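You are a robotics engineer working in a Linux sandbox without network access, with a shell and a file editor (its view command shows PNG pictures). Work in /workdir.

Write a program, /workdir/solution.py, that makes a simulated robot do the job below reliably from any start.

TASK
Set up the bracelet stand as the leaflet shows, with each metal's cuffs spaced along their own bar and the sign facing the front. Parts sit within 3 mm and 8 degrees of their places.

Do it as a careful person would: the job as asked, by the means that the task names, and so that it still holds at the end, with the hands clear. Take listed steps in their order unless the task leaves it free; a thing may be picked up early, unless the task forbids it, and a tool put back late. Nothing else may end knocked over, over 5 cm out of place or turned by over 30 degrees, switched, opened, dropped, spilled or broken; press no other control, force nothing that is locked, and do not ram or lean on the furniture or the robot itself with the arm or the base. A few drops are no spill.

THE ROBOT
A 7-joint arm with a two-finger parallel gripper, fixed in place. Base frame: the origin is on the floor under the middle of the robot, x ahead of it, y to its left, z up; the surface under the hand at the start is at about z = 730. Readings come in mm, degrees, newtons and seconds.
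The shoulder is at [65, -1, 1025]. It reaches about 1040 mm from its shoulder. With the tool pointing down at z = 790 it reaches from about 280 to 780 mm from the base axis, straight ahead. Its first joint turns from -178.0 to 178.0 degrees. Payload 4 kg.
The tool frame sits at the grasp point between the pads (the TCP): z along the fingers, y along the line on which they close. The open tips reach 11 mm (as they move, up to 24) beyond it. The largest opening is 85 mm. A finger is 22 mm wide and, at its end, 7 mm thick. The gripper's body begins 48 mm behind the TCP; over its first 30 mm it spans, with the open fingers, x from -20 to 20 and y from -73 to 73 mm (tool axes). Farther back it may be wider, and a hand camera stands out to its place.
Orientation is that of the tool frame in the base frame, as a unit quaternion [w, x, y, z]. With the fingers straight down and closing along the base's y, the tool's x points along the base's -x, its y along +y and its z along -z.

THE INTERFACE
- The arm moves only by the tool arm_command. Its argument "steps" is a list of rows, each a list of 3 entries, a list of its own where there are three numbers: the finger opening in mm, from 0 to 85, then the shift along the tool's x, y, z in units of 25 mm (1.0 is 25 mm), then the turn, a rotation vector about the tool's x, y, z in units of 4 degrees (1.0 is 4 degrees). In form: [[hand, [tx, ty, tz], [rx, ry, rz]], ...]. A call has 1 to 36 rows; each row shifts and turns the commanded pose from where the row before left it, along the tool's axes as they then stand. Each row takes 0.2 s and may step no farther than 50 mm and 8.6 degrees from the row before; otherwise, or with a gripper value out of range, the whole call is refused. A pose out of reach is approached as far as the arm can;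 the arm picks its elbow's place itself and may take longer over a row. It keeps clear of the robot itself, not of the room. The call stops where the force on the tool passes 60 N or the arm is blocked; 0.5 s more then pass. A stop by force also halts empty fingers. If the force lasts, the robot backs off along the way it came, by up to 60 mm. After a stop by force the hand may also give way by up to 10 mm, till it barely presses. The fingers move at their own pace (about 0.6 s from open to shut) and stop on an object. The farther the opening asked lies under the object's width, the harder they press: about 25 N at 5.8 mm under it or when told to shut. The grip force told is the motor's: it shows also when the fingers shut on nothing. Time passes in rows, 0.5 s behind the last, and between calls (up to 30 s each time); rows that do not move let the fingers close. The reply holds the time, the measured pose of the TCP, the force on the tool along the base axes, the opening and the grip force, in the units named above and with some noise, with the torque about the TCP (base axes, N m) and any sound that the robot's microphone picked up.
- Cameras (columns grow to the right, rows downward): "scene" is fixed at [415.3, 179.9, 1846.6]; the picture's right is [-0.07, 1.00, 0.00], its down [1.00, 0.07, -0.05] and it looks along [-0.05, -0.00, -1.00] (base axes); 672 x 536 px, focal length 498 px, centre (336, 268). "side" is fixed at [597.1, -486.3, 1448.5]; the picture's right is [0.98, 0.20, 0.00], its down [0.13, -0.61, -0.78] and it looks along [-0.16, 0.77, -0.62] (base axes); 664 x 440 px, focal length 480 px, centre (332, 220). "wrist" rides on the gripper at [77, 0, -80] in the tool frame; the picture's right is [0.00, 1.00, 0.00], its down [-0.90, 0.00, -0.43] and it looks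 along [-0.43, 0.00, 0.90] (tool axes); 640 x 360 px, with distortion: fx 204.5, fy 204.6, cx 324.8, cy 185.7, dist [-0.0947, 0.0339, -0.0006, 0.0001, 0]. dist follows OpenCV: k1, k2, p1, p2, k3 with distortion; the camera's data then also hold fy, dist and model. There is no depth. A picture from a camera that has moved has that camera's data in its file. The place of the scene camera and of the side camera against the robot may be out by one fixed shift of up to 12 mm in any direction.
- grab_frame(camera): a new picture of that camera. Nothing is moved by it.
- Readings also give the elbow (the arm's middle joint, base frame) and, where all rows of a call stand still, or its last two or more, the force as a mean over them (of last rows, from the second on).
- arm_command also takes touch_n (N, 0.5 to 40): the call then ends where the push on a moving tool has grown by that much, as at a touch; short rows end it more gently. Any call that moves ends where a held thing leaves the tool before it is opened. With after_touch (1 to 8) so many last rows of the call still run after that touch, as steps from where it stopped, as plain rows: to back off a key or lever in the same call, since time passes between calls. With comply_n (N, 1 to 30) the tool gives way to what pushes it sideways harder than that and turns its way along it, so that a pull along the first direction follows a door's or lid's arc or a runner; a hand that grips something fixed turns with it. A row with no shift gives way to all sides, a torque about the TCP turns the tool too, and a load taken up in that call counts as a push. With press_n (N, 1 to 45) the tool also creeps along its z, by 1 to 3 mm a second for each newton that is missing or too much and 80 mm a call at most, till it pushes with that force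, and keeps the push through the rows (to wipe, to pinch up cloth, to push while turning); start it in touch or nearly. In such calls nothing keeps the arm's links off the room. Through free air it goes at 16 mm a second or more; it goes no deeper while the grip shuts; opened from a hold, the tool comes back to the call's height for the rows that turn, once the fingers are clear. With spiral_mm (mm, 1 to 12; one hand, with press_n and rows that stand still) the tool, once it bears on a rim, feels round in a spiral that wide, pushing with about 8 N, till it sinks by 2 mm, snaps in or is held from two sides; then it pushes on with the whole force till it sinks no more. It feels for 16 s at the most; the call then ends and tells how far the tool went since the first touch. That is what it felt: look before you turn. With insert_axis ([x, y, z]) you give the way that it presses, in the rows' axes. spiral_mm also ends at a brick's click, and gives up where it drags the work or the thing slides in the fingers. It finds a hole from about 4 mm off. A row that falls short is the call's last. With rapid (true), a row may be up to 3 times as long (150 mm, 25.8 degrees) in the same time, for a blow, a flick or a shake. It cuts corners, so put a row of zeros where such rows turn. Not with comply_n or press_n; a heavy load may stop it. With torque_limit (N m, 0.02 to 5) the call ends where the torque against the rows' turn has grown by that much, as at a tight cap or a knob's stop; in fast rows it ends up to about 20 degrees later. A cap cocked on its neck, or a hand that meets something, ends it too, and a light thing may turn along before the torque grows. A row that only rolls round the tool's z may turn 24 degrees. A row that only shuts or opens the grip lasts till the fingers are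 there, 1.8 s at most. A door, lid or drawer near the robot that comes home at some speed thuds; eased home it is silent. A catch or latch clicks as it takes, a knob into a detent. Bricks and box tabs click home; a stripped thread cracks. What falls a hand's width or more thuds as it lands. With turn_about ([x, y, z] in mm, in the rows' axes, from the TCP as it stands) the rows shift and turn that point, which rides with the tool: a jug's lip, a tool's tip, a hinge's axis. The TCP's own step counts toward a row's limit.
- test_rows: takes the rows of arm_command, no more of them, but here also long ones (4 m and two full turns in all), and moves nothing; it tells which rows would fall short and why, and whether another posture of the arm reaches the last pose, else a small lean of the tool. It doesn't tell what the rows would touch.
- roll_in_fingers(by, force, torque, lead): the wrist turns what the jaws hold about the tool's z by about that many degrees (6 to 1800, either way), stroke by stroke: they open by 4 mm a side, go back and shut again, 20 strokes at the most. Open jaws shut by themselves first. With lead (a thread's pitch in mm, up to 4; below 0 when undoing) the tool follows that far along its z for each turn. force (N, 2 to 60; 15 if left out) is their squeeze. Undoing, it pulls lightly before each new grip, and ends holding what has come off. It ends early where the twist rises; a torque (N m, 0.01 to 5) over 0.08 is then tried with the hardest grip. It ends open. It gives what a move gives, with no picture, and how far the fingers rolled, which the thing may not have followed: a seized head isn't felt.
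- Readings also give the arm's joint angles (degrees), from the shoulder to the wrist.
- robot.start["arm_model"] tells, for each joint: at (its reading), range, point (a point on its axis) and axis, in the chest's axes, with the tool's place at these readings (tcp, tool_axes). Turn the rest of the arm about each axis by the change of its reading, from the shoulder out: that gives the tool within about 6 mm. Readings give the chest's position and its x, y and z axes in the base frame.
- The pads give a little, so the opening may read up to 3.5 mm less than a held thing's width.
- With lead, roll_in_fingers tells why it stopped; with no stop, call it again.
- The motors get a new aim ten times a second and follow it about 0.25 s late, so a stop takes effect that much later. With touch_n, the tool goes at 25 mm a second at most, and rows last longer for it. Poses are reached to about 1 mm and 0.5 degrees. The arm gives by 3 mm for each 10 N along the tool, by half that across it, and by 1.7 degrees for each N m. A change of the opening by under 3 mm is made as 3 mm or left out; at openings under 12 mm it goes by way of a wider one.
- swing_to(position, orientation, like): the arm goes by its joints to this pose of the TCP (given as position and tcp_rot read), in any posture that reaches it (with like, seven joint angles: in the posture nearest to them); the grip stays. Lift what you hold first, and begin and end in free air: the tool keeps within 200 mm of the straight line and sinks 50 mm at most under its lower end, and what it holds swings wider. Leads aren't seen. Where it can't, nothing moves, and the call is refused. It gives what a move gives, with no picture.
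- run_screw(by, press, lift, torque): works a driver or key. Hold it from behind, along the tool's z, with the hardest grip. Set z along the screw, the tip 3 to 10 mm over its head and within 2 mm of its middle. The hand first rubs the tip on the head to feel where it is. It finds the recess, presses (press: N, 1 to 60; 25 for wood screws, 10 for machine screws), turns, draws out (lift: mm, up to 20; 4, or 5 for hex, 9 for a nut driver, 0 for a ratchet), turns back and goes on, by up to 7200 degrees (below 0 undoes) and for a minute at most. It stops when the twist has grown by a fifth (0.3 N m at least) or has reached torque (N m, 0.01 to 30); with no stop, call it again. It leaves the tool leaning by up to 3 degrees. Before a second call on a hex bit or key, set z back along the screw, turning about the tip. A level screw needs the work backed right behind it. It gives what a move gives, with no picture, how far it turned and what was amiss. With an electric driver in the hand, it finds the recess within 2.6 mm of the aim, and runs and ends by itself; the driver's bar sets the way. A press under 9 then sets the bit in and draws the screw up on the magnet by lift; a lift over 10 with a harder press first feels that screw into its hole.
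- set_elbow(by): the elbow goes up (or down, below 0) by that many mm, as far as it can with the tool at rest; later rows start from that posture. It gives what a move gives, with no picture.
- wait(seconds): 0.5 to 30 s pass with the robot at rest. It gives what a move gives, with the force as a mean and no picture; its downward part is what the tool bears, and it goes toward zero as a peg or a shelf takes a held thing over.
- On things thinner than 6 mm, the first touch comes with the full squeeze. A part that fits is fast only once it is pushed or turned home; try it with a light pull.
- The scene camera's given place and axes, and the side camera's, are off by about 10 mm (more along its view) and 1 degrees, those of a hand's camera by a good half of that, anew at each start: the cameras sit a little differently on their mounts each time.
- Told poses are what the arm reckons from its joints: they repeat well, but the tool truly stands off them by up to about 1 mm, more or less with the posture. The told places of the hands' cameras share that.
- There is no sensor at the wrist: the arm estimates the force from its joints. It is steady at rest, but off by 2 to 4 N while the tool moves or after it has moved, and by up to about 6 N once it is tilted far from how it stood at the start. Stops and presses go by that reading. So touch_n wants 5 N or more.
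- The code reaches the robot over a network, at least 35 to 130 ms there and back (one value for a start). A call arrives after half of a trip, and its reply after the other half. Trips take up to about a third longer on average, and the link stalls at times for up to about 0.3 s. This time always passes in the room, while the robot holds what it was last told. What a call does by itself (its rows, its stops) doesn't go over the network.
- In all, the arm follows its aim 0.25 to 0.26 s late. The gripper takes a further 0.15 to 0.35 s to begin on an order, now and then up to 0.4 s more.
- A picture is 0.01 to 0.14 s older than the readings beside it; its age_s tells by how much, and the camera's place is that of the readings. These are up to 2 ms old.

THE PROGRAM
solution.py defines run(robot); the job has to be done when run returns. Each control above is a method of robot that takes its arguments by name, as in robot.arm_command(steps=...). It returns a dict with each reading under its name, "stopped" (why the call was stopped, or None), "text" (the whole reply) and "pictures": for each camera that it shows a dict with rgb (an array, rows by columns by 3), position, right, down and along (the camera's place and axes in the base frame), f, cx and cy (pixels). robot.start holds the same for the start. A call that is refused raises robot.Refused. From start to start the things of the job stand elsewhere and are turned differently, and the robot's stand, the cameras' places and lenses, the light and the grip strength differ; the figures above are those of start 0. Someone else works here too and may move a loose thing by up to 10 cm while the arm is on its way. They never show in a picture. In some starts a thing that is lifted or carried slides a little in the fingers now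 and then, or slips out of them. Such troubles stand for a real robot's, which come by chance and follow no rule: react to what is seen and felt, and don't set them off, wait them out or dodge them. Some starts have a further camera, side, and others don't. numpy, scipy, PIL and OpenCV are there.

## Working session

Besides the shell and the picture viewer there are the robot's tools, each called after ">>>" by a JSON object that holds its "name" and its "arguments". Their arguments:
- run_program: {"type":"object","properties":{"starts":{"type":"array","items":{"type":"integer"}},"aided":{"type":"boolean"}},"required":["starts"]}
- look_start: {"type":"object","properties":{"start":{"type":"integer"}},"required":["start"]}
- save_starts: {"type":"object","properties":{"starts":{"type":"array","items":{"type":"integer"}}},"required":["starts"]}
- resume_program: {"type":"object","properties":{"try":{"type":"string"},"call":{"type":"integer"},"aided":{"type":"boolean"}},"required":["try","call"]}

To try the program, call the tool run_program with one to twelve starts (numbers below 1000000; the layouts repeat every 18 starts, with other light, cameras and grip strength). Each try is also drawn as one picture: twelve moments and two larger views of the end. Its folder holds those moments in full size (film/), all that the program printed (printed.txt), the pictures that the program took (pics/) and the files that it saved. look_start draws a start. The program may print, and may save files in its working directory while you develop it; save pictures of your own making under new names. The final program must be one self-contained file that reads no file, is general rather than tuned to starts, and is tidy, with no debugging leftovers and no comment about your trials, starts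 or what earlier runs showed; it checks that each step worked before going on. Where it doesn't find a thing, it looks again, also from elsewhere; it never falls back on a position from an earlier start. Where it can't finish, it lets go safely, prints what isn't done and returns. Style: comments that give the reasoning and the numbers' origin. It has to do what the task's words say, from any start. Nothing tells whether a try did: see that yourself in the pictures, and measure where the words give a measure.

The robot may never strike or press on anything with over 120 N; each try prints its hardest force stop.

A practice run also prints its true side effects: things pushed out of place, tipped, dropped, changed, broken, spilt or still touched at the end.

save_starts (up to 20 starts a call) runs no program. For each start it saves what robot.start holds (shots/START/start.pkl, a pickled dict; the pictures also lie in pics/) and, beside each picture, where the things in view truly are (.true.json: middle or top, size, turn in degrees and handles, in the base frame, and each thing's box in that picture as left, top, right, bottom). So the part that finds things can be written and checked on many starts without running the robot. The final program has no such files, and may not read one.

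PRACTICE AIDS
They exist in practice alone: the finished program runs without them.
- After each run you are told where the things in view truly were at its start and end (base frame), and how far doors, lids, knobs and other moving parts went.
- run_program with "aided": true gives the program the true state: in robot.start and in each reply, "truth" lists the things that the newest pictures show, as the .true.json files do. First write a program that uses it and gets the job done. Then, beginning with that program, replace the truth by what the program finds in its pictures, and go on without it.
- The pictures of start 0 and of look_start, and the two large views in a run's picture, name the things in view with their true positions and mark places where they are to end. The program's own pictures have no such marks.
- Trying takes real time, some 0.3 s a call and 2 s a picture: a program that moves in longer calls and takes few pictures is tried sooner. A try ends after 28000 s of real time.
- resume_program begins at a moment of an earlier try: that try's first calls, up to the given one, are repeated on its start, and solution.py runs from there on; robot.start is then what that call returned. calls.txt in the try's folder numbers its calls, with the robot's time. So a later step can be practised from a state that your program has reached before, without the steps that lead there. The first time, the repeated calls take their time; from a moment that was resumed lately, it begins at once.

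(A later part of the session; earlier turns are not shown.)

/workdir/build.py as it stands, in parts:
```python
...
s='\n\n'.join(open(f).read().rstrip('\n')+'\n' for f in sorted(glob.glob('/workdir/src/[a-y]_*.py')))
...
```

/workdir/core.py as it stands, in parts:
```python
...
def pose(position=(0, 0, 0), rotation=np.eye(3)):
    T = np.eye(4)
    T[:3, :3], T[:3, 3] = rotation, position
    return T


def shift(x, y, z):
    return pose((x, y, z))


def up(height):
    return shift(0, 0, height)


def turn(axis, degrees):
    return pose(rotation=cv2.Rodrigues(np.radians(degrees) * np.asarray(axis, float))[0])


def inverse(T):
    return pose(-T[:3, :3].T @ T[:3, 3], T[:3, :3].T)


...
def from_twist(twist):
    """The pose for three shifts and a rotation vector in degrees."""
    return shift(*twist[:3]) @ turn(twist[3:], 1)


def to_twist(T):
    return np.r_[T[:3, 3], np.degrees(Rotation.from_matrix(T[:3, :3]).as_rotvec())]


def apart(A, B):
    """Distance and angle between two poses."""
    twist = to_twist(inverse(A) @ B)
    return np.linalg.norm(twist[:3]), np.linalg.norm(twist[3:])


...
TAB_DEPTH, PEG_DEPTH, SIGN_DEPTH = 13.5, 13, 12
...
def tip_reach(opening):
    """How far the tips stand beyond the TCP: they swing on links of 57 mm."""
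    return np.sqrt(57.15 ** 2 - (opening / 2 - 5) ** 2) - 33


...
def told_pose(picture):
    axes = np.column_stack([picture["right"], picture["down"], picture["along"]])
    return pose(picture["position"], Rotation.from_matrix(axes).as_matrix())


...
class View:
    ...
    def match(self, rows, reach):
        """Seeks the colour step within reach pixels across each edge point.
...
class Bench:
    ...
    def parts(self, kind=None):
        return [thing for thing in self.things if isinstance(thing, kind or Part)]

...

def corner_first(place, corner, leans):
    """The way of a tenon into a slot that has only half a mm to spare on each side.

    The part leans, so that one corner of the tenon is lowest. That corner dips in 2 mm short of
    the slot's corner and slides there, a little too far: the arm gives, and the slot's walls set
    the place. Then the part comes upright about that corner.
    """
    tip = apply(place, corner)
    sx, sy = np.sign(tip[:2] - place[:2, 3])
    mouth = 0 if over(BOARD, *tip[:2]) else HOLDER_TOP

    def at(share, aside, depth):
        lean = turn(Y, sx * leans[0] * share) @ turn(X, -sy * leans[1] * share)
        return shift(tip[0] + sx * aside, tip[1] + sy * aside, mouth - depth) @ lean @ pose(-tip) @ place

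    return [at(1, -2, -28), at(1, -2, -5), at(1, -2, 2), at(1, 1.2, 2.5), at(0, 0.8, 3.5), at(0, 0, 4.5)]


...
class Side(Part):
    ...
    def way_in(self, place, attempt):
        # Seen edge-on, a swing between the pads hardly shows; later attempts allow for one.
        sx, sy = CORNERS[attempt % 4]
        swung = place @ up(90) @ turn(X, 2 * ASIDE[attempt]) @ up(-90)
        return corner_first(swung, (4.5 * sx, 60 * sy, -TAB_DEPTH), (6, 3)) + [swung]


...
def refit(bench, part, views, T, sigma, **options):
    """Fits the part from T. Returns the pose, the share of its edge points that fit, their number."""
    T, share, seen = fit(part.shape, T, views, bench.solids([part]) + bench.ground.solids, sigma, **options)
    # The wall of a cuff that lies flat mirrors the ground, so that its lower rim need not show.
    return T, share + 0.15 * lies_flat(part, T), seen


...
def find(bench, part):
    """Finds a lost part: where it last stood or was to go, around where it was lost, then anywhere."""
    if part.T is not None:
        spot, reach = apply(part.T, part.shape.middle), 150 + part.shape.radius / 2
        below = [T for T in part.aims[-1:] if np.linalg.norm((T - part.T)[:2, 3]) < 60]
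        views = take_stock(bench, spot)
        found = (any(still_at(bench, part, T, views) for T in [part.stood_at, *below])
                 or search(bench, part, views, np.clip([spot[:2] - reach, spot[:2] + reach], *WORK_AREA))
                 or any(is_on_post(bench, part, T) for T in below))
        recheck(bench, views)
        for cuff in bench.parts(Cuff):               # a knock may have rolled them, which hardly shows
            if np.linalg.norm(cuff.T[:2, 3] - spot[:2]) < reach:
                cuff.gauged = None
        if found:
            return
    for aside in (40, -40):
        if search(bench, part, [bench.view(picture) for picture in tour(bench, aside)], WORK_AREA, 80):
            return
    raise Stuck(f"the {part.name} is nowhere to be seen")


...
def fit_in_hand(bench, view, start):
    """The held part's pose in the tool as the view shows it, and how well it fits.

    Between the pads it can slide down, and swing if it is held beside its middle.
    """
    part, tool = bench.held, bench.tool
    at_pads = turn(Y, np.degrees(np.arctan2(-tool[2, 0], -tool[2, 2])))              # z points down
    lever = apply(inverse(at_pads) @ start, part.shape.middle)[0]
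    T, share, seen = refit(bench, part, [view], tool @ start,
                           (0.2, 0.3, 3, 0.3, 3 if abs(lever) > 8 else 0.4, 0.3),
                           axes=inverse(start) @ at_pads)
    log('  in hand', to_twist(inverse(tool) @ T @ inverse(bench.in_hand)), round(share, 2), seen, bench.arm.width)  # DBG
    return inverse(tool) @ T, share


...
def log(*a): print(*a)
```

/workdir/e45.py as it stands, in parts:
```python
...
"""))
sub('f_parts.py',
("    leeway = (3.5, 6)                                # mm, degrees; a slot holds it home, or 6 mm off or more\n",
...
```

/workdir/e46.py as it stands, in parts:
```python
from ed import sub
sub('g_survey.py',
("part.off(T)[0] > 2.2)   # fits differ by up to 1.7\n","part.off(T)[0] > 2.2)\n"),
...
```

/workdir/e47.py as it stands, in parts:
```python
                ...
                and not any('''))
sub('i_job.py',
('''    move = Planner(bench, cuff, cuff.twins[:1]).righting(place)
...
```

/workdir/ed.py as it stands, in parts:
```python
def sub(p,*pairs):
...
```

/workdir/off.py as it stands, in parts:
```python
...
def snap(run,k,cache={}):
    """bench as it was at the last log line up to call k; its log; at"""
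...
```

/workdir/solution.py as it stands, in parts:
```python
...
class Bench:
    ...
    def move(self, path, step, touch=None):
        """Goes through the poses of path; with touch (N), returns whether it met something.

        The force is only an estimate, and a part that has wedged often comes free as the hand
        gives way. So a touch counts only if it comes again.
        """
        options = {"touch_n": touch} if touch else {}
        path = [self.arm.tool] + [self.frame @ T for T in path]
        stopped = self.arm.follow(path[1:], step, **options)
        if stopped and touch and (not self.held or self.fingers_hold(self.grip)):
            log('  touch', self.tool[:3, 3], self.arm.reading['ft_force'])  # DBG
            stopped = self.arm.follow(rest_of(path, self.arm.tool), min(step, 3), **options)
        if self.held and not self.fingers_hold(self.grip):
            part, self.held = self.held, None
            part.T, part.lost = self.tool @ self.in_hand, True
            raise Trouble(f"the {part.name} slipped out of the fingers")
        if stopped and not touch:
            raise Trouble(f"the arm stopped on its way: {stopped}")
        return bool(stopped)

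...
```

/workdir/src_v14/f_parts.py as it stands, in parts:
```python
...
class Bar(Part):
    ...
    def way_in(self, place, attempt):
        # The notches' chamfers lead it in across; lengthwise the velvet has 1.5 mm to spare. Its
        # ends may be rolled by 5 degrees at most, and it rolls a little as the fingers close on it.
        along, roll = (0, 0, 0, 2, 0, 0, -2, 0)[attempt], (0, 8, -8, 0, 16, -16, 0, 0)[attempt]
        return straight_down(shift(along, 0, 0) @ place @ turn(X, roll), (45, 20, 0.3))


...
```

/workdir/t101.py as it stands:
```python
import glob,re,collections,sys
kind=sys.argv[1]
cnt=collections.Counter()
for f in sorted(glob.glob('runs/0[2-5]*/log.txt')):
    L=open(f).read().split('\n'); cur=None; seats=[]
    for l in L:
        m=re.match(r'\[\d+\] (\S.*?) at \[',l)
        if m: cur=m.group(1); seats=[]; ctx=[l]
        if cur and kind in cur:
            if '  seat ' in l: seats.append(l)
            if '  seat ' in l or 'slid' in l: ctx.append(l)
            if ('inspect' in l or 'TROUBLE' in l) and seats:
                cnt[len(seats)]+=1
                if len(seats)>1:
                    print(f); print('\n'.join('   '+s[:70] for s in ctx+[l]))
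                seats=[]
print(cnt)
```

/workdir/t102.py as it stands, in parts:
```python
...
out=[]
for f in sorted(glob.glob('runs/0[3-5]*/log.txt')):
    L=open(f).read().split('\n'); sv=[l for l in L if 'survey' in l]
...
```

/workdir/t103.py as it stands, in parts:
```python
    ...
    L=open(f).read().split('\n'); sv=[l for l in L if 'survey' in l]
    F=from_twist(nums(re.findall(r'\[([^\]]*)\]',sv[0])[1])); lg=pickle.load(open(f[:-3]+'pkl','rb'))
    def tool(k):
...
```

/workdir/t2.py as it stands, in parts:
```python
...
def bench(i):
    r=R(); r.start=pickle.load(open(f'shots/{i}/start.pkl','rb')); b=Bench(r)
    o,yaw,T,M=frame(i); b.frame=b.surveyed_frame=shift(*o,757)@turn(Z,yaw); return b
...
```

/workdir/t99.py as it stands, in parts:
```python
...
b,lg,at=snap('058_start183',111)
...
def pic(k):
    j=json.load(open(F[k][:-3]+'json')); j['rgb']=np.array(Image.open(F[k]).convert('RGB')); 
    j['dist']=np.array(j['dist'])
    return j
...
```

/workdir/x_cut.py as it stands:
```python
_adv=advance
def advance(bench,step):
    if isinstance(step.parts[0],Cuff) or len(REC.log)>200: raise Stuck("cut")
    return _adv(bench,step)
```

```bash
cd /workdir && for k in post sign ring; do python3 t101.py $k | tail -22; done; cat > e48.py <<'EOF'
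from ed import sub
sub('f_parts.py',
('def corner_first(place, corner, leans):','def corner_first(place, corner, leans, spread=1):'),
('''    the place. Then the part comes upright about that corner.
''','''    the place. Then the part comes upright about that corner. spread widens these allowances along v.
'''),
('''        return shift(tip[0] + sx * aside, tip[1] + sy * aside, mouth - depth) @ lean @ pose(-tip) @ place
''','''        spot = tip[:2] + aside * np.array([sx, sy * spread])
        return shift(*spot, mouth - depth) @ lean @ pose(-tip) @ place
'''),
('''        # Seen edge-on, a swing between the pads hardly shows; later attempts allow for one.
''','''        # Seen edge-on, a swing between the pads hardly shows, though each degree shifts the tab by
        # 2 mm. So the allowances are doubled, and later attempts reckon with larger swings.
'''),
('-TAB_DEPTH), (6, 3)) + [swung]','-TAB_DEPTH), (6, 3), spread=2) + [swung]'))
sub('i_job.py',
('''    Between the pads it can slide down, and swing if it is held beside its middle.
''','''    It can slide down between the pads and, if held beside its middle, swing about where they press on
    it, some 7 mm behind their tips.
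'''),
('''    at_pads = turn(Y, np.degrees(np.arctan2(-tool[2, 0], -tool[2, 2])))              # z points down
''','''    plumb = turn(Y, np.degrees(np.arctan2(-tool[2, 0], -tool[2, 2])))                # z points down
    at_pads = up(tip_reach(bench.grip.width) - 7) @ plumb
'''))
sub('g_survey.py',
('for T in [part.stood_at, *below])','for T in [part.stood_at, *below] if T is not None)'))
EOF
python3 e48.py; python3 build.py dbg.py x_cut.py x_run.py
cat > t104.py <<'EOF'
from off import *
import core,re
def nums(s): return np.array([float(x) for x in s.replace(',',' ').split()])
for f in sorted(glob.glob('runs/0[3-5]*/log.txt')):
    run=f[5:-8]; L=open(f).read().split('\n'); cur=None
    for l in L:
        m=re.match(r'\[(\d+)\] (\S.*?) at \[',l)
        if m: cur=m.group(2); T0=from_twist(nums(re.findall(r'\[([^\]]*)\]',l)[1])); ks=[]; k0=int(m.group(1)); done=False
        if 'in hand' in l: ks.append(int(l[1:].split(']')[0]))
        if cur=='bar' and 'slid' in l and abs(nums(re.findall(r'\[([^\]]*)\]',l)[1])[4])>2.5:
            try: b,lg,at=snap(run,k0)
            except Exception as e: print(run,'skip'); continue
            bar=min(b.parts(Bar),key=lambda p:apart(p.T,T0)[0]); print(run,l)
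            v0=at(ks[0]); t0=b.tool; start=inverse(t0)@T0; start[1,3]=0
            v1=at(ks[-1]); t1=b.tool
            for z in (0,tip_reach(24)-7):
                res=[]
                for v,tool in ((v0,t0),(v1,t1)):
                    ap=up(z)@turn(Y, np.degrees(np.arctan2(-tool[2, 0], -tool[2, 2])))
                    T,sh,n=refit(b,bar,[v],tool@start,(0.2,0.3,3,0.3,3,0.3),axes=inverse(start)@ap); res.append((inverse(tool)@T,sh))
                print('   pivot',round(z),to_twist(inverse(up(17))@res[1][0]@inverse(res[0][0])@up(17)),round(res[0][1],2),round(res[1][1],2))
EOF
OMP_NUM_THREADS=1 python3 t104.py
```

```text
   [525]   seat 0 False [-0.13  1.07 11.51] [-5.3, 1.8, 20.2] [19.6, 42.3
   [530]   seat 1 False [-0.13  0.86 12.04] [-4.2, 1.9, 20.0] [18.9, 42.1
   [536]   seat 2 False [-0.59  1.15  0.57] [4.2, -0.7, 0.2] [16.9, 42.9,
   [552]   inspect post [-0.24  0.05  0.56 -0.11  0.06  0.02] 0.81 458 0.
runs/039_start135/log.txt
   [552] post at [-128.27  236.02  -13.23    0.3    -0.12   62.37] moved 
   [565]   seat 0 True [ 0.61 -0.11 12.  ] [3.6, -3.5, -0.4] [5.3, 47.3, 
   [570]   seat 1 False [ 1.01  0.35 11.62] [-2.8, -3.5, 20.4] [5.4, 47.6
   [573]   slid [ 0.84 -0.02 -2.73 -0.11  0.13 -0.02]
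   [575]   seat 2 False [0.64 0.48 1.62] [4.8, -0.6, 2.3] [6.1, 47.7, -16
   [588]   inspect post [-0.12 -0.33  0.57  0.14  0.07  0.02] 0.79 434 0.
runs/041_start147/log.txt
   [1038] post at [-209.52   11.08   -5.02   -0.57    0.23 -179.66] moved
   [1051]   seat 0 False [ 0.37 -0.11 11.51] [-4.9, -2.5, 19.5] [34.8, 48
   [1059]   seat 1 False [-0.09  0.88  0.07] [-0.7, 1.9, -2.2] [30.5, 48.
   [1073]   inspect post [ 0.23  0.05  0.6  -0.12  0.12  0.02] 0.79 462 0
runs/046_start153/log.txt
   [545] post at [-209.98    9.56   -4.68    0.1     0.26   66.78] moved 
   [558]   seat 0 True [-0.03 -0.27 12.21] [0.7, 0.8, 0.0] [36.9, 42.4, 2
   [564]   seat 1 False [-1.07  0.47  2.26] [-0.4, 0.3, 4.2] [23.6, 41.3,
   [580]   inspect post [ 0.1   0.1   0.6  -0.03 -0.03 -0.  ] 0.77 462 0.
Counter({1: 89, 8: 5, 3: 2, 2: 2, 5: 1})
   [566]   inspect sign [-0.03 -0.36 -0.27  0.49  0.74  0.89] 0.59 120 11
runs/029_start112/log.txt
   [467] sign at [-237.08 -102.29  -18.08   -0.2     0.1    -0.07] moved 
   [479]   seat 0 False [1.38 0.9  2.58] [0.0, -1.7, 6.5] [53.7, 30.1, 18
   [486]   seat 1 False [-0.76  0.37  0.38] [-3.6, 1.4, 1.5] [54.0, 30.4,
   [502]   inspect sign [0.56 0.45 0.03 0.16 0.08 0.07] 0.98 434 0.98 [0.
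runs/031_start122/log.txt
   [502] sign at [-237.16 -101.87  -17.8     0.6     0.06   -0.07] moved 
   [514]   seat 0 False [0.8  1.36 4.14] [-1.4, -2.3, 11.0] [62.3, 26.0, 
   [521]   seat 1 False [-0.57 -0.32 -0.44] [-0.6, -0.5, 1.1] [61.7, 26.6
   [533]   inspect sign [ 0.2   0.22  1.09  0.82  0.12 -0.06] 0.98 361 0.
runs/041_start145/log.txt
   [666] sign at [-237.28 -101.87  -17.94    0.37    0.07   -0.16] moved 
   [679]   seat 0 False [ 0.35 -0.19  3.14] [-0.4, 0.8, 8.2] [42.5, 32.1,
   [686]   seat 1 False [-1.08 -0.14  2.38] [0.8, 5.8, 6.2] [42.5, 32.4, 
   [697]   inspect sign [ 0.21  0.61  0.07  0.64 -0.19 -0.25] 0.85 384 0.
runs/055_start1/log.txt
   [715] sign at [-237.69 -101.77  -17.85   -0.09    0.01    0.01] moved 
   [727]   seat 0 False [ 0.47 -0.52  3.68] [-2.5, 0.5, 7.4] [39.8, 31.6,
   [734]   seat 1 False [-0.24  0.62  1.24] [-3.3, 1.6, 4.4] [39.5, 31.6,
   [745]   inspect sign [ 0.04  0.2   0.64  0.88 -0.25 -0.42] 0.94 440 0.
Counter({1: 75, 2: 5, 4: 1})
Counter({1: 139})
041_start143 [166]   slid [ 0.23 -0.01 -2.16 -0.03  5.75 -0.2 ]
   pivot 0 [ 1.07 -0.03 -1.51  0.01  3.71 -0.22] 0.79 0.74
   pivot 17 [ 0.15  0.02 -1.89  0.02  5.37 -0.17] 0.77 0.77
041_start143 [172]   slid [-0.19 -0.05 -0.47 -0.04 -4.41 -0.38]
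   pivot 0 [-0.02 -0.06 -1.44  0.02  1.04 -0.39] 0.79 0.79
   pivot 17 [-0.16 -0.03 -1.25  0.03  0.99 -0.36] 0.77 0.87
041_start148 [110]   slid [-0.15  0.02 -1.43 -0.03  4.63  0.03]
   pivot 0 [ 1.31  0.01 -1.36 -0.02  4.81  0.02] 0.87 0.75
   pivot 17 [ 0.14 -0.04  0.99 -0.01  4.45  0.01] 0.88 0.78
046_start153 [144]   slid [-0.25 -0.01 -3.19 -0.01  3.86  0.17]
   pivot 0 [ 0.84 -0.01 -3.34 -0.02  3.6   0.14] 0.89 0.82
   pivot 17 [ 0.05  0.01 -0.97 -0.    4.93  0.09] 0.91 0.83
056_start11 [149]   slid [ 0.05 -0.02 -2.59 -0.03  6.11 -0.16]
   pivot 0 [ 2.25 -0.02 -2.13 -0.01  6.42 -0.19] 0.73 0.78
   pivot 17 [-0.07 -0.05 -1.85  0.    6.03 -0.18] 0.82 0.91
```

```bash
cd /workdir && cat > e49.py <<'EOF'
from ed import sub
sub('f_parts.py',
('''        # ends may be rolled by 5 degrees at most, and it rolls a little as the fingers close on it.
        along, roll = (0, 0, 0, 2, 0, 0, -2, 0)[attempt], (0, 8, -8, 0, 16, -16, 0, 0)[attempt]
''','''        # ends may be rolled by 5 degrees at most, and it rolls a little as the fingers close on it.
        # Other rolls are tried last: an end that wedges in its notch can lift the side out with it.
        along, roll = (0, 0, 2, -2, 0, 0, 0, 0)[attempt], (0, 0, 0, 0, 6, -6, 14, -14)[attempt]
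'''))
EOF
python3 e49.py; python3 build.py dbg.py x_cut.py x_run.py
cat > t105.py <<'EOF'
from t99 import *
ims=[]
for k in sorted(F):
    if k>185:
        p=pic(k); T=inverse(b.surveyed_frame)@told_pose(p)
        if T[2,3]>280 and abs(T[0,3]-35)<30 and abs(T[1,3]+10)<60 and T[2,2]<-0.98: ims.append((k,p['rgb'][...,::-1]))
print([k for k,_ in ims]); ims=[cv2.putText(im[0:300,140:500].copy(),str(k),(5,20),0,0.7,(255,255,255),2) for k,im in ims]
while len(ims)%4: ims.append(0*ims[0])
cv2.imwrite('v_a.png',np.vstack([np.hstack(ims[i:i+4]) for i in range(0,len(ims),4)]))
EOF
OMP_NUM_THREADS=1 python3 t105.py
```

```text
[217, 245, 273, 302, 332, 363, 392, 422, 451, 481, 512, 543, 573, 603, 632, 662, 692, 722, 754, 785, 813, 844, 876, 979, 999]
```

View /workdir/v_a.png

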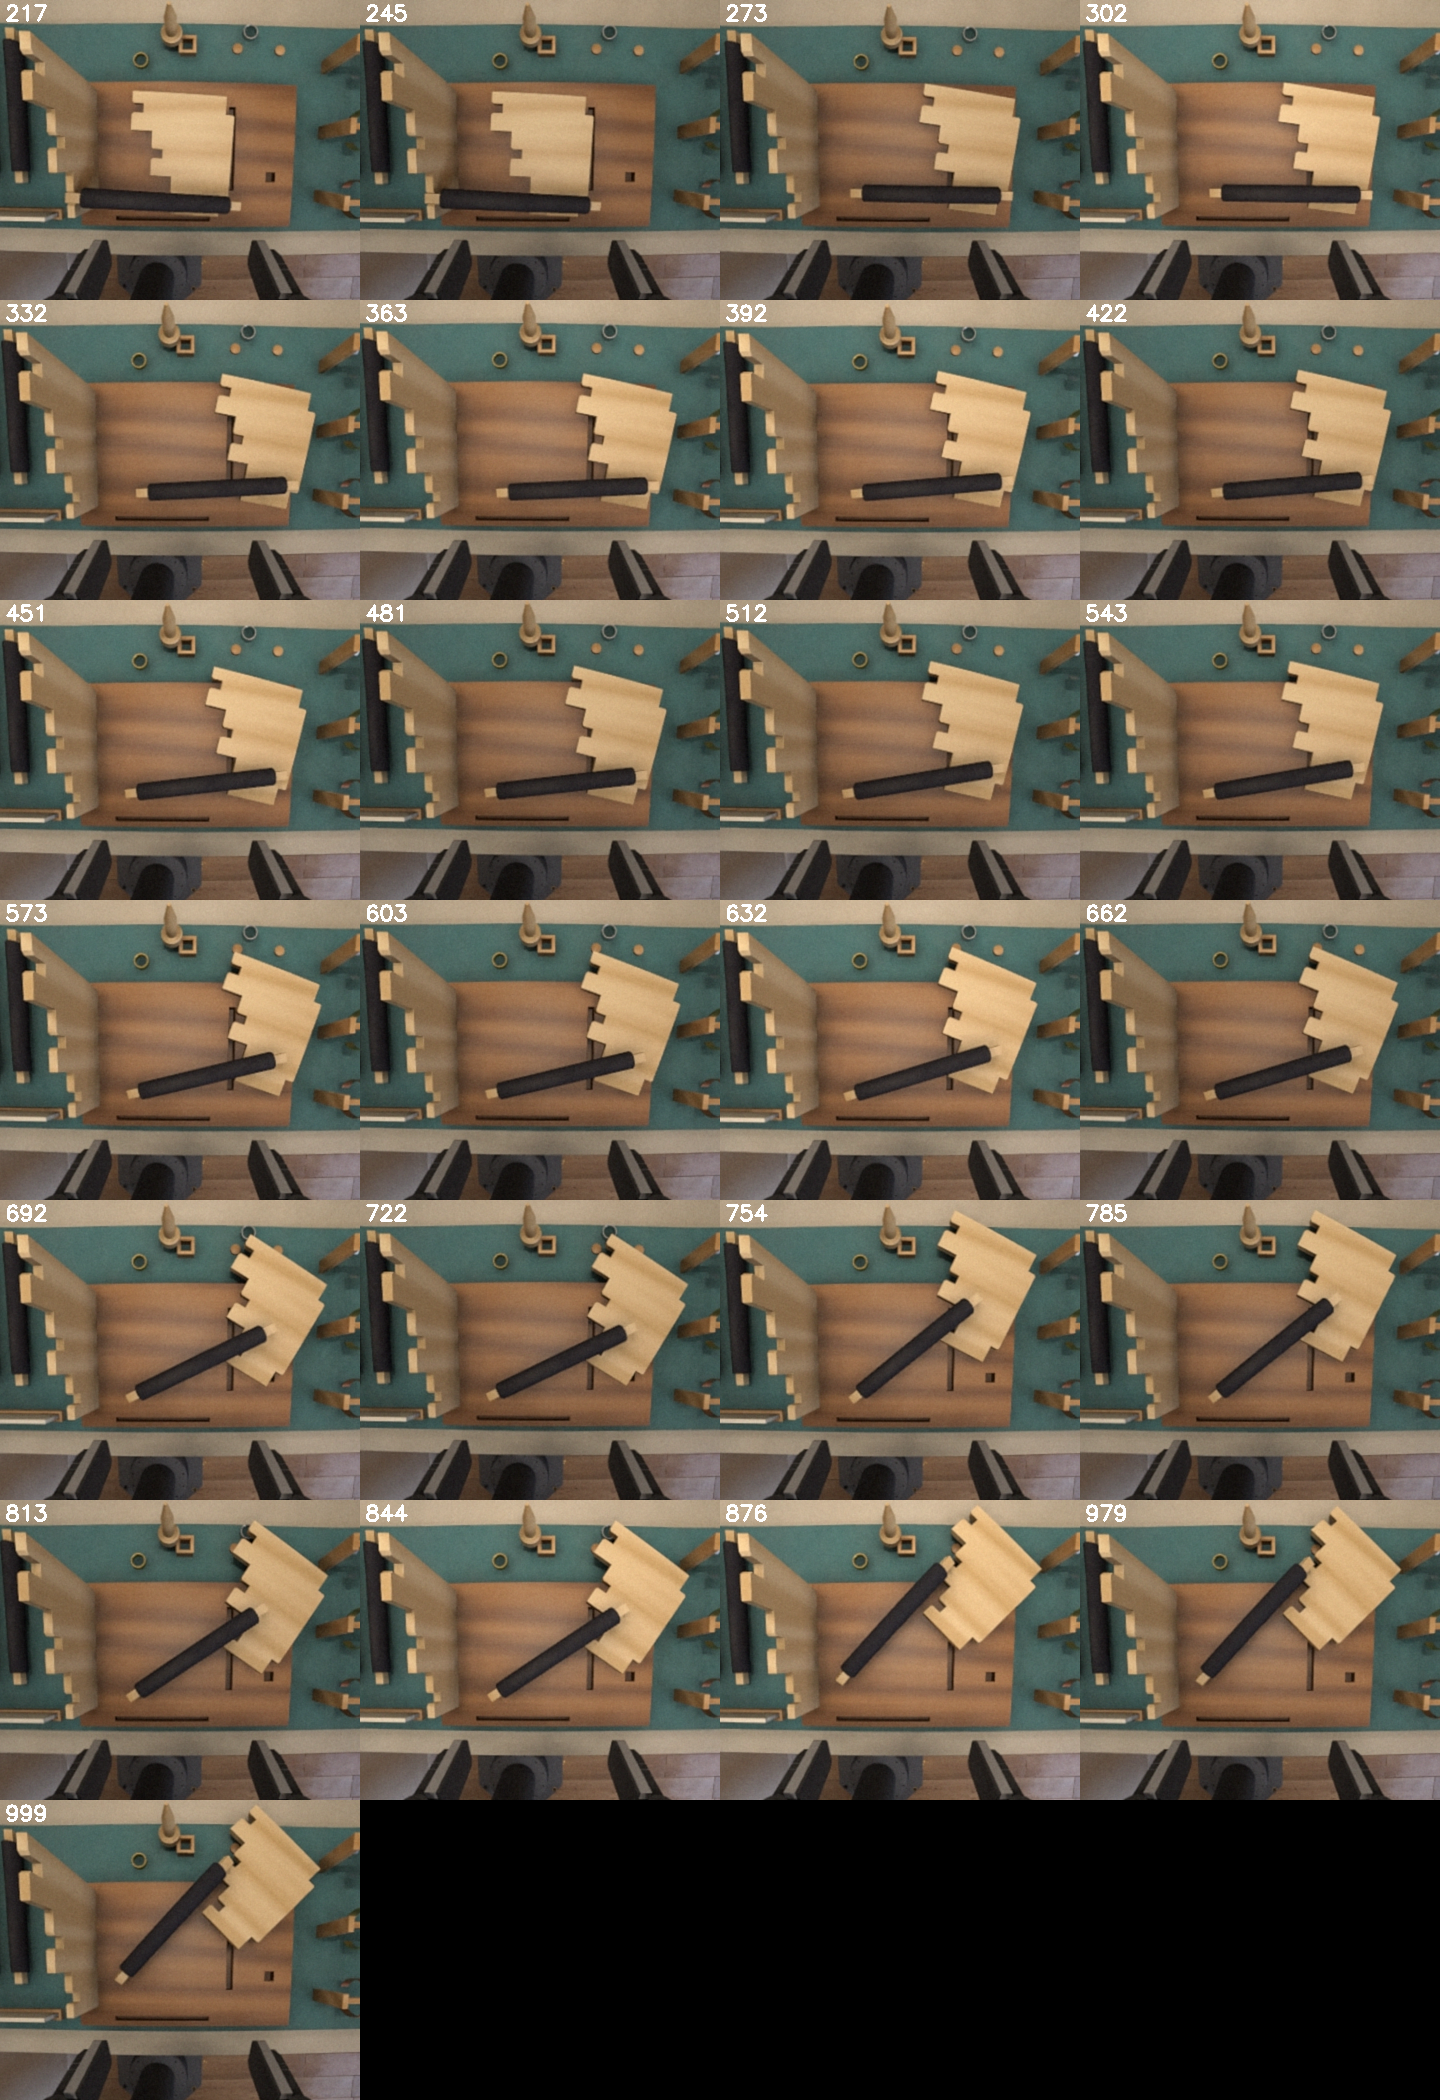

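```bash
cd /workdir && for f in runs/0[2-5]*/log.txt; do d=$(dirname $f); if ! grep -q "DROP\|def resumed\|practice" $d/solution.py <(grep -c zzzz $f) 2>/dev/null || true; then n=$(grep -c "x_drop\|_drop\|DROPS" $d/solution.py); grep -A12 "TROUBLE.*slipped out" $f | grep "TROUBLE.*slipped\|confirm" | awk -v d=$d -v n=$n '/TROUBLE/{t=$0;p=1;next} p{print d,n,substr(t,1,95),"->",substr($0,index($0,"confirm"),62);p=0}'; fi; done | sed 's/slipped out of the fingers//; s/TROUBLE the//; s/runs\///' | grep " 0 \[" | cut -c1-170
```

```text
020_start16 0 [112]  bar  [-244.67   85.34   44.61] 225.2 -> confirm bar [-244.73   60.85   -6.     24.08  -24.24  -88.  ] 
020_start16 0 [881]  post  [ 119.01 -151.98   75.03] 1559.6 -> confirm post [  46.09 -112.98   11.45   27.41   85.31   23.76]
020_start3 0 [173]  bar  [-252.46   85.21   42.12] 358.1 -> confirm bar [-256.82   59.96   -6.02   98.61  -98.76  -44.25] 
020_start3 0 [382]  post  [ 10.37 153.07  82.67] 701.2 -> confirm post [ -0.36 126.12  -4.53  67.32  29.64 -74.95] 0.74 
020_start6 0 [97]  bar  [-166.25  110.46  150.25] 205.2 -> confirm bar [-172.09   78.     -6.16   16.64   15.26   84.03] 
020_start6 0 [165]  bar  [-277.65   86.     39.97] 329.0 -> confirm bar [-276.55   61.26   -6.2     0.56    0.56   90.35] 
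020_start6 0 [422]  copper cuff  [272.07  71.3  192.67] 799.3 -> confirm copper cuff [ 316.59   50.32   10.47   -3.59 -115.82  
020_start8 0 [112]  bar  [-246.75   85.94   44.4 ] 215.3 -> confirm bar [-244.72   61.02   -6.13  125.41  126.23    3.19] 
020_start8 0 [388]  post  [251.49 -23.24  84.9 ] 711.7 -> confirm post [285.73 -44.29  -1.73  63.54  85.66  46.05] 0.78 
021_start11 0 [106]  bar  [-222.55   85.71   52.57] 207.0 -> confirm bar [-221.83   63.01   -6.15    1.77    1.79   90.57] 
021_start11 0 [208]  aluminium cuff  [276.55 103.36 130.3 ] 373.4 -> confirm aluminium cuff [ 276.98  129.46   17.36    0.34  -18.7
021_start11 0 [272]  brass cuff  [286.54   1.83 114.48] 493.2 -> confirm brass cuff [287.38  30.54  17.27 -13.85   0.38  -1.76]
021_start11 0 [395]  copper cuff  [382.76 101.41 100.98] 701.6 -> confirm copper cuff [382.51 128.68  17.43 -14.44  -0.06   1.71
021_start11 0 [454]  post  [-196.28  217.59  131.74] 819.8 -> confirm post [-196.81  216.84  -14.      0.      0.    101.59]
021_start11 0 [513]  brass ring  [165.12 -34.53 110.97] 943.1 -> confirm brass ring [ 63.91  38.48  83.57 -80.36  57.58  83.76]
021_start13 0 [156]  aluminium cuff  [221.16  -5.39 189.03] 277.0 -> confirm aluminium cuff [224.42 -74.16  10.27  -3.06 178.95 -17
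021_start13 0 [397]  aluminium cuff  [287.7  104.69  94.99] 801.0 -> confirm aluminium cuff [ 286.98  129.63   17.57   -0.65    1.6
021_start13 0 [468]  brass cuff  [133.71  18.25 202.67] 930.5 -> confirm brass cuff [169.82  25.29   3.67 112.2  -21.54 117.28]
021_start13 0 [550]  brass cuff  [334.9  104.31 169.41] 1155.5 -> confirm brass cuff [334.42 130.38  17.6  -20.42   0.12  -3.73]
021_start3 0 [109]  bar  [-167.88  110.09   99.6 ] 227.0 -> confirm bar [-167.92   66.64   -6.07   19.29  -19.29  -88.5 ] 
021_start3 0 [230]  aluminium cuff  [ 69.36  45.2  192.2 ] 424.8 -> confirm aluminium cuff [-24.88 261.33   6.39 -47.96 -86.48  45
021_start8 0 [94]  bar  [-166.9   110.54  181.04] 187.2 -> confirm bar [-165.7    69.98   -6.14   83.67  -83.92  -58.71] 
021_start8 0 [229]  bar  [-295.11  -19.67  193.75] 468.5 -> confirm bar [-298.44   48.92   -6.19   67.68  -69.66  -71.03] 
021_start8 0 [316]  aluminium cuff  [287.23 104.31  99.01] 632.4 -> confirm aluminium cuff [287.45 128.85  17.53 -11.78   0.56  -0
021_start8 0 [368]  brass cuff  [382.8  -96.44 128.38] 733.1 -> confirm brass cuff [384.01 -69.18  17.45 -13.35   0.45  -1.45]
021_start8 0 [418]  brass cuff  [286.94   3.49  84.15] 832.5 -> confirm brass cuff [287.82  28.63  17.34 -13.66   0.07   3.16]
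021_start8 0 [486]  copper cuff  [286.2  -95.57 140.  ] 955.9 -> confirm copper cuff [285.91 -69.81  17.36   2.12  18.34 166.99
021_start8 0 [535]  copper cuff  [334.64   4.47  95.93] 1052.3 -> confirm copper cuff [336.1   29.83  17.24 -13.55   0.35  -1.38
021_start8 0 [649]  silver ring  [264.22 303.57  97.76] 1267.1 -> confirm silver ring [279.07 297.72 -22.8    0.    -0.    -0.31
021_start8 0 [706]  sign  [-208.86 -102.72   78.84] 1397.6 -> confirm sign [-237.56 -101.4    24.25   -0.3  -179.79   -0.  ]
022_start1 0 [94]  bar  [-166.75  109.92   60.34] 195.4 -> confirm bar [-175.25   63.26   -6.     35.44   34.87   84.03] 
022_start1 0 [221]  aluminium cuff  [120.24  72.77 185.55] 402.0 -> confirm aluminium cuff [175.52 228.58 -20.5   30.74 -86.14  30
022_start1 0 [329]  brass cuff  [217.15  15.79 186.93] 639.4 -> confirm brass cuff [197.99  31.96   6.5    5.73 -89.87   5.73]
022_start1 0 [616]  post  [  40.67 -125.95  140.74] 1288.1 -> confirm post [-154.88 -146.04    6.49   94.31   86.68  -48.82]
022_start13 0 [81]  side  [-149.34   49.64  153.73] 180.0 -> confirm side [-127.71   38.31   11.31   16.33  -88.99   16.17]
022_start13 0 [431]  sign  [-54.12 -79.82 149.77] 786.0 -> confirm sign [ -75.15 -128.48  -13.85  102.54   -1.47   -1.53]
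022_start14 0 [74]  side  [-123.65   32.85  150.12] 174.8 -> confirm side [-141.41   26.05    4.5     1.03   90.     -1.03]
022_start14 0 [407]  copper cuff  [363.77 104.2  187.42] 811.9 -> confirm copper cuff [367.47 129.88  17.66   0.36  32.59 172.43
022_start14 0 [524]  sign  [-19.55 -90.36 149.58] 1045.4 -> confirm sign [ 28.7  -76.2  -20.37  91.85  -0.13  -0.07] 0.0 0
022_start15 0 [258]  aluminium cuff  [312.99 -74.85 170.97] 508.5 -> confirm aluminium cuff [307.98   9.08  10.66  33.53 158.88  56
022_start7 0 [135]  bar  [-277.27   85.53   52.9 ] 256.2 -> confirm bar [-276.08   59.47   -6.15    1.85    1.85   90.11] 
022_start7 0 [228]  aluminium cuff  [164.25  68.36 177.88] 407.9 -> confirm aluminium cuff [200.04 247.3  -20.5  -82.27 -59.85 -82
022_start7 0 [412]  aluminium cuff  [204.76  99.03 165.22] 856.6 -> confirm aluminium cuff [130.27   3.77  28.69 -75.21 -23.75 -14
022_start7 0 [532]  brass cuff  [336.31 103.83  81.29] 1121.3 -> confirm brass cuff [337.2  129.44  17.18 -11.66   0.67  -2.96]
022_start7 0 [599]  copper cuff  [334.88   4.43  98.07] 1254.4 -> confirm copper cuff [ 334.98   28.83   17.08   -0.23  -18.65 -
022_start7 0 [666]  copper cuff  [223.85  56.96 190.54] 1387.7 -> confirm copper cuff [ 224.98   74.43    6.41   -0.01    0.82 -
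022_start7 0 [731]  post  [-134.49  221.99  107.57] 1530.8 -> confirm post [-135.01  221.33  -14.      0.      0.     32.28]
022_start7 0 [834]  sign  [-264.2  -102.34   97.01] 1703.8 -> confirm sign [-237.31 -100.84  -17.84    0.     -0.13    0.14]
022_start9 0 [83]  side  [-377.03   81.52  127.92] 185.8 -> confirm side [-376.69   69.97   -4.46    0.03    0.      0.21]
022_start9 0 [226]  aluminium cuff  [383.68   2.55 116.22] 456.7 -> confirm aluminium cuff [ 383.52   30.05   17.55    0.56  -18.6
022_start9 0 [295]  brass cuff  [379.23 -92.38 185.13] 589.5 -> confirm brass cuff [380.39 -72.25  18.12 -99.13  -0.54   0.71]
022_start9 0 [468]  copper cuff  [287.35 -95.85 109.72] 968.7 -> confirm copper cuff [ 287.55  -70.34   17.42    0.04  -26.34 -
022_start9 0 [544]  copper cuff  [218.89  54.52 196.64] 1113.5 -> confirm copper cuff [257.02  77.29 -11.5  118.06 -17.79 118.06
022_start9 0 [715]  post  [-124.94  233.47  153.12] 1553.7 -> confirm post [-180.61  265.08  -10.26   71.87  -77.85  -41.88]
022_start9 0 [809]  brass ring  [163.07 -26.37 107.92] 1757.7 -> confirm brass ring [176.36 -23.81   9.46 -23.02  24.54   3.71]
022_start9 0 [864]  silver ring  [427.68  95.98  93.57] 1851.5 -> confirm silver ring [428.83  97.76 -13.8   -0.     0.     2.17
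026_start101 0 [418]  sign  [-185.67  -75.5   164.87] 748.0 -> confirm sign [-210.26  -40.17  -15.     89.97   -2.63   -2.63]
026_start101 0 [479]  sign  [-327.22  114.11   95.25] 913.7 -> confirm sign [-329.24  151.12   -3.76   88.17  -16.66  -16.82]
026_start101 0 [511]  sign  [-331.94  129.46  104.65] 1000.5 -> confirm sign [-342.95  112.78   -2.76   22.81  116.06  114.43]
026_start105 0 [94]  bar  [-167.13  109.78  161.2 ] 199.6 -> confirm bar [-167.91   71.59   -6.     77.32  -77.93  -63.83] 
026_start105 0 [330]  copper cuff  [287.54 -95.64 161.84] 584.2 -> confirm copper cuff [ 282.42  -69.76   17.67 -137.79    6.35  
026_start105 0 [632]  sign  [-210.47 -101.28   69.17] 1268.8 -> confirm sign [-236.68 -101.44   28.89    0.05  175.91   -0.  ]
029_start107 0 [157]  bar  [-278.96   84.6   158.89] 335.1 -> confirm bar [-279.23   57.57   -6.1     3.02   -3.03  -90.03] 
029_start107 0 [289]  brass cuff  [287.45   4.45  73.74] 579.4 -> confirm brass cuff [ 285.42   29.82   17.68    0.84  -12.37 -1
029_start108 0 [164]  bar  [ 25.7   63.78 182.65] 348.8 -> confirm bar [ -66.95   59.28  101.08  -28.78 -115.96  -41.14] 
029_start111 0 [408]  post  [ 12.38 161.78  90.61] 730.6 -> confirm post [  12.47  161.47   -5.     -0.      0.   -105.57]
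029_start113 0 [175]  bar  [-277.35   85.45  171.59] 351.6 -> confirm bar [-273.45  110.93   -6.18    1.12    1.17   92.45] 
029_start113 0 [205]  bar  [-275.31  136.14   63.27] 432.5 -> confirm bar [-272.97  116.21   -6.22   67.47   71.27   71.79] 
030_start111 0 [10]  post  [ 12.69 161.42  90.63] 732.2 -> confirm post [ 12.54 160.46  -5.     0.    -0.    57.06] 0.76 
031_start120 0 [140]  bar  [-222.46   85.11  149.43] 304.1 -> confirm bar [-186.51   73.15   -6.01   25.13   26.5    90.27] 
031_start120 0 [563]  sign  [-209.28 -101.88   66.78] 1066.1 -> confirm sign [-237.22 -101.68   28.54 -179.9    -0.12   -5.96]
037_start127 0 [217]  aluminium cuff  [334.68 -95.61  83.05] 453.8 -> confirm aluminium cuff [ 335.44  -71.58   17.36    1.79  -53.8
039_start128 0 [515]  brass ring  [ -8.56 155.44 144.35] 986.8 -> confirm brass ring [ -8.51 156.94 -13.8    0.     0.     0.62]
039_start135 0 [638]  sign  [-209.46 -102.91   73.31] 1269.7 -> confirm sign [-236.3  -102.08   24.01    0.22  179.99   -0.  ]
040_start137 0 [406]  brass cuff  [339.16 108.86 240.5 ] 778.4 -> confirm brass cuff [260.43 104.9   10.25 168.79  11.66   1.11]
040_start138 0 [376]  brass cuff  [ -1.8    2.54 190.46] 782.2 -> confirm brass cuff [-39.18  81.59   6.5  106.81 -34.45 106.81]
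040_start139 0 [195]  aluminium cuff  [207.52   1.25 187.62] 426.9 -> confirm aluminium cuff [ 207.79  -65.37   10.31   -1.59 -178.9
040_start139 0 [512]  brass cuff  [  2.34  -2.84 201.43] 1239.3 -> confirm brass cuff [ -12.7    -1.41   76.86    3.67  -68.86 -1
040_start139 0 [1749]  brass ring  [ 40.5  116.18 188.69] 3965.2 -> confirm brass ring [ 41.24 115.75 -13.8   -0.    -0.    -0.26]
040_start139 0 [1885]  silver ring  [159.98 -39.36  89.87] 4224.4 -> confirm silver ring [  10.84  -89.93   80.86   87.41   28.07 -
040_start140 0 [214]  aluminium cuff  [ -4.61  40.2  192.91] 478.4 -> confirm aluminium cuff [  1.59  60.03 107.18 -63.85  -2.19   5
040_start140 0 [377]  brass cuff  [247.13 -20.16 199.18] 831.1 -> confirm brass cuff [277.14 -29.1  -11.5  104.16 -37.8  104.16]
041_start144 0 [67]  side  [-251.12   91.98  161.01] 156.3 -> confirm side [-301.18   77.42   -4.41    0.09    0.      0.14]
041_start147 0 [75]  side  [-328.97   78.33  135.  ] 191.5 -> confirm side [-328.98   70.22   -4.36    0.13    0.      0.09]
041_start147 0 [204]  bar  [-220.66   84.45  187.24] 429.4 -> confirm bar [-229.95  118.58   -6.02   47.77  -49.61  -82.11] 
041_start147 0 [280]  aluminium cuff  [334.82 -95.59  87.72] 586.3 -> confirm aluminium cuff [335.2  -72.18  17.53   0.2   54.45 169
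041_start147 0 [311]  aluminium cuff  [334.96 -74.38  92.37] 667.2 -> confirm aluminium cuff [ 336.44  -71.68   17.52 -134.14    0.9
041_start147 0 [342]  aluminium cuff  [382.01  -6.97 208.08] 763.2 -> confirm aluminium cuff [ 386.18  -14.19   10.3   -43.46 -170.8
043_start147 0 [255]  aluminium cuff  [-207.66   21.31   32.2 ] 1407.5 -> confirm aluminium cuff [-202.49   23.66   -4.13   32.6   -67.0
046_start150 0 [329]  brass cuff  [199.29  22.05 190.87] 627.6 -> confirm brass cuff [ 306.38  101.66   10.69 -121.13 -110.67   
046_start150 0 [625]  brass cuff  [-336.19  258.08   70.02] 1386.5 -> confirm brass cuff [-336.13  265.46  -20.53 -127.23   -0.14 -1
046_start150 0 [794]  brass cuff  [-211.44  111.22   46.32] 1852.0 -> confirm brass cuff [-231.04  133.5   -11.43   66.44  -71.03   
046_start150 0 [973]  brass cuff  [-249.15  136.48   72.18] 2326.7 -> confirm brass cuff [-228.3   135.98  -11.43   62.37  -73.41   
046_start150 0 [1386]  sign  [-210.2  -101.91   96.23] 3186.2 -> confirm sign [-236.47  -95.35  -17.16    7.87    0.03   -0.27]
046_start150 0 [1449]  sign  [  27.53 -105.82  147.09] 3329.2 -> confirm sign [  -0.35 -117.14  -11.78  -11.28    0.19   -0.01]
046_start151 0 [86]  side  [-376.62   82.34  131.37] 203.4 -> confirm side [-377.34   70.8    -4.41    0.08    0.      0.44]
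046_start153 0 [58]  side  [-329.13   77.6   157.75] 163.0 -> confirm side [-329.2    69.47   -4.3     0.19    0.      0.2 ]
046_start159 0 [82]  side  [-376.73   82.15  130.53] 201.7 -> confirm side [-377.23   69.91   -4.34    0.15    0.      0.47]
046_start159 0 [244]  aluminium cuff  [383.15   4.95  86.29] 510.1 -> confirm aluminium cuff [ 383.47   28.19   17.37   -0.3   -55.0
046_start159 0 [572]  copper cuff  [163.25   8.71 192.38] 1136.4 -> confirm copper cuff [ 217.24  104.08   11.75 -138.92   52.74  
046_start159 0 [668]  copper cuff  [-231.95  226.93   76.86] 1417.4 -> confirm copper cuff [-235.71  203.48  -13.56   93.77  -27.14  
054_start168 0 [119]  bar  [-168.33  110.45  186.79] 266.7 -> confirm bar [-166.49   61.45   -6.17   68.15  -68.17  -70.01] 
054_start168 0 [509]  copper cuff  [165.7  -44.63 161.66] 962.5 -> confirm copper cuff [107.37 116.5    9.61  38.13 -77.02 -51.02
054_start171 0 [410]  copper cuff  [334.61   4.66  91.41] 792.6 -> confirm copper cuff [335.41  29.52  17.07 -12.11   0.06  -0.1 
```

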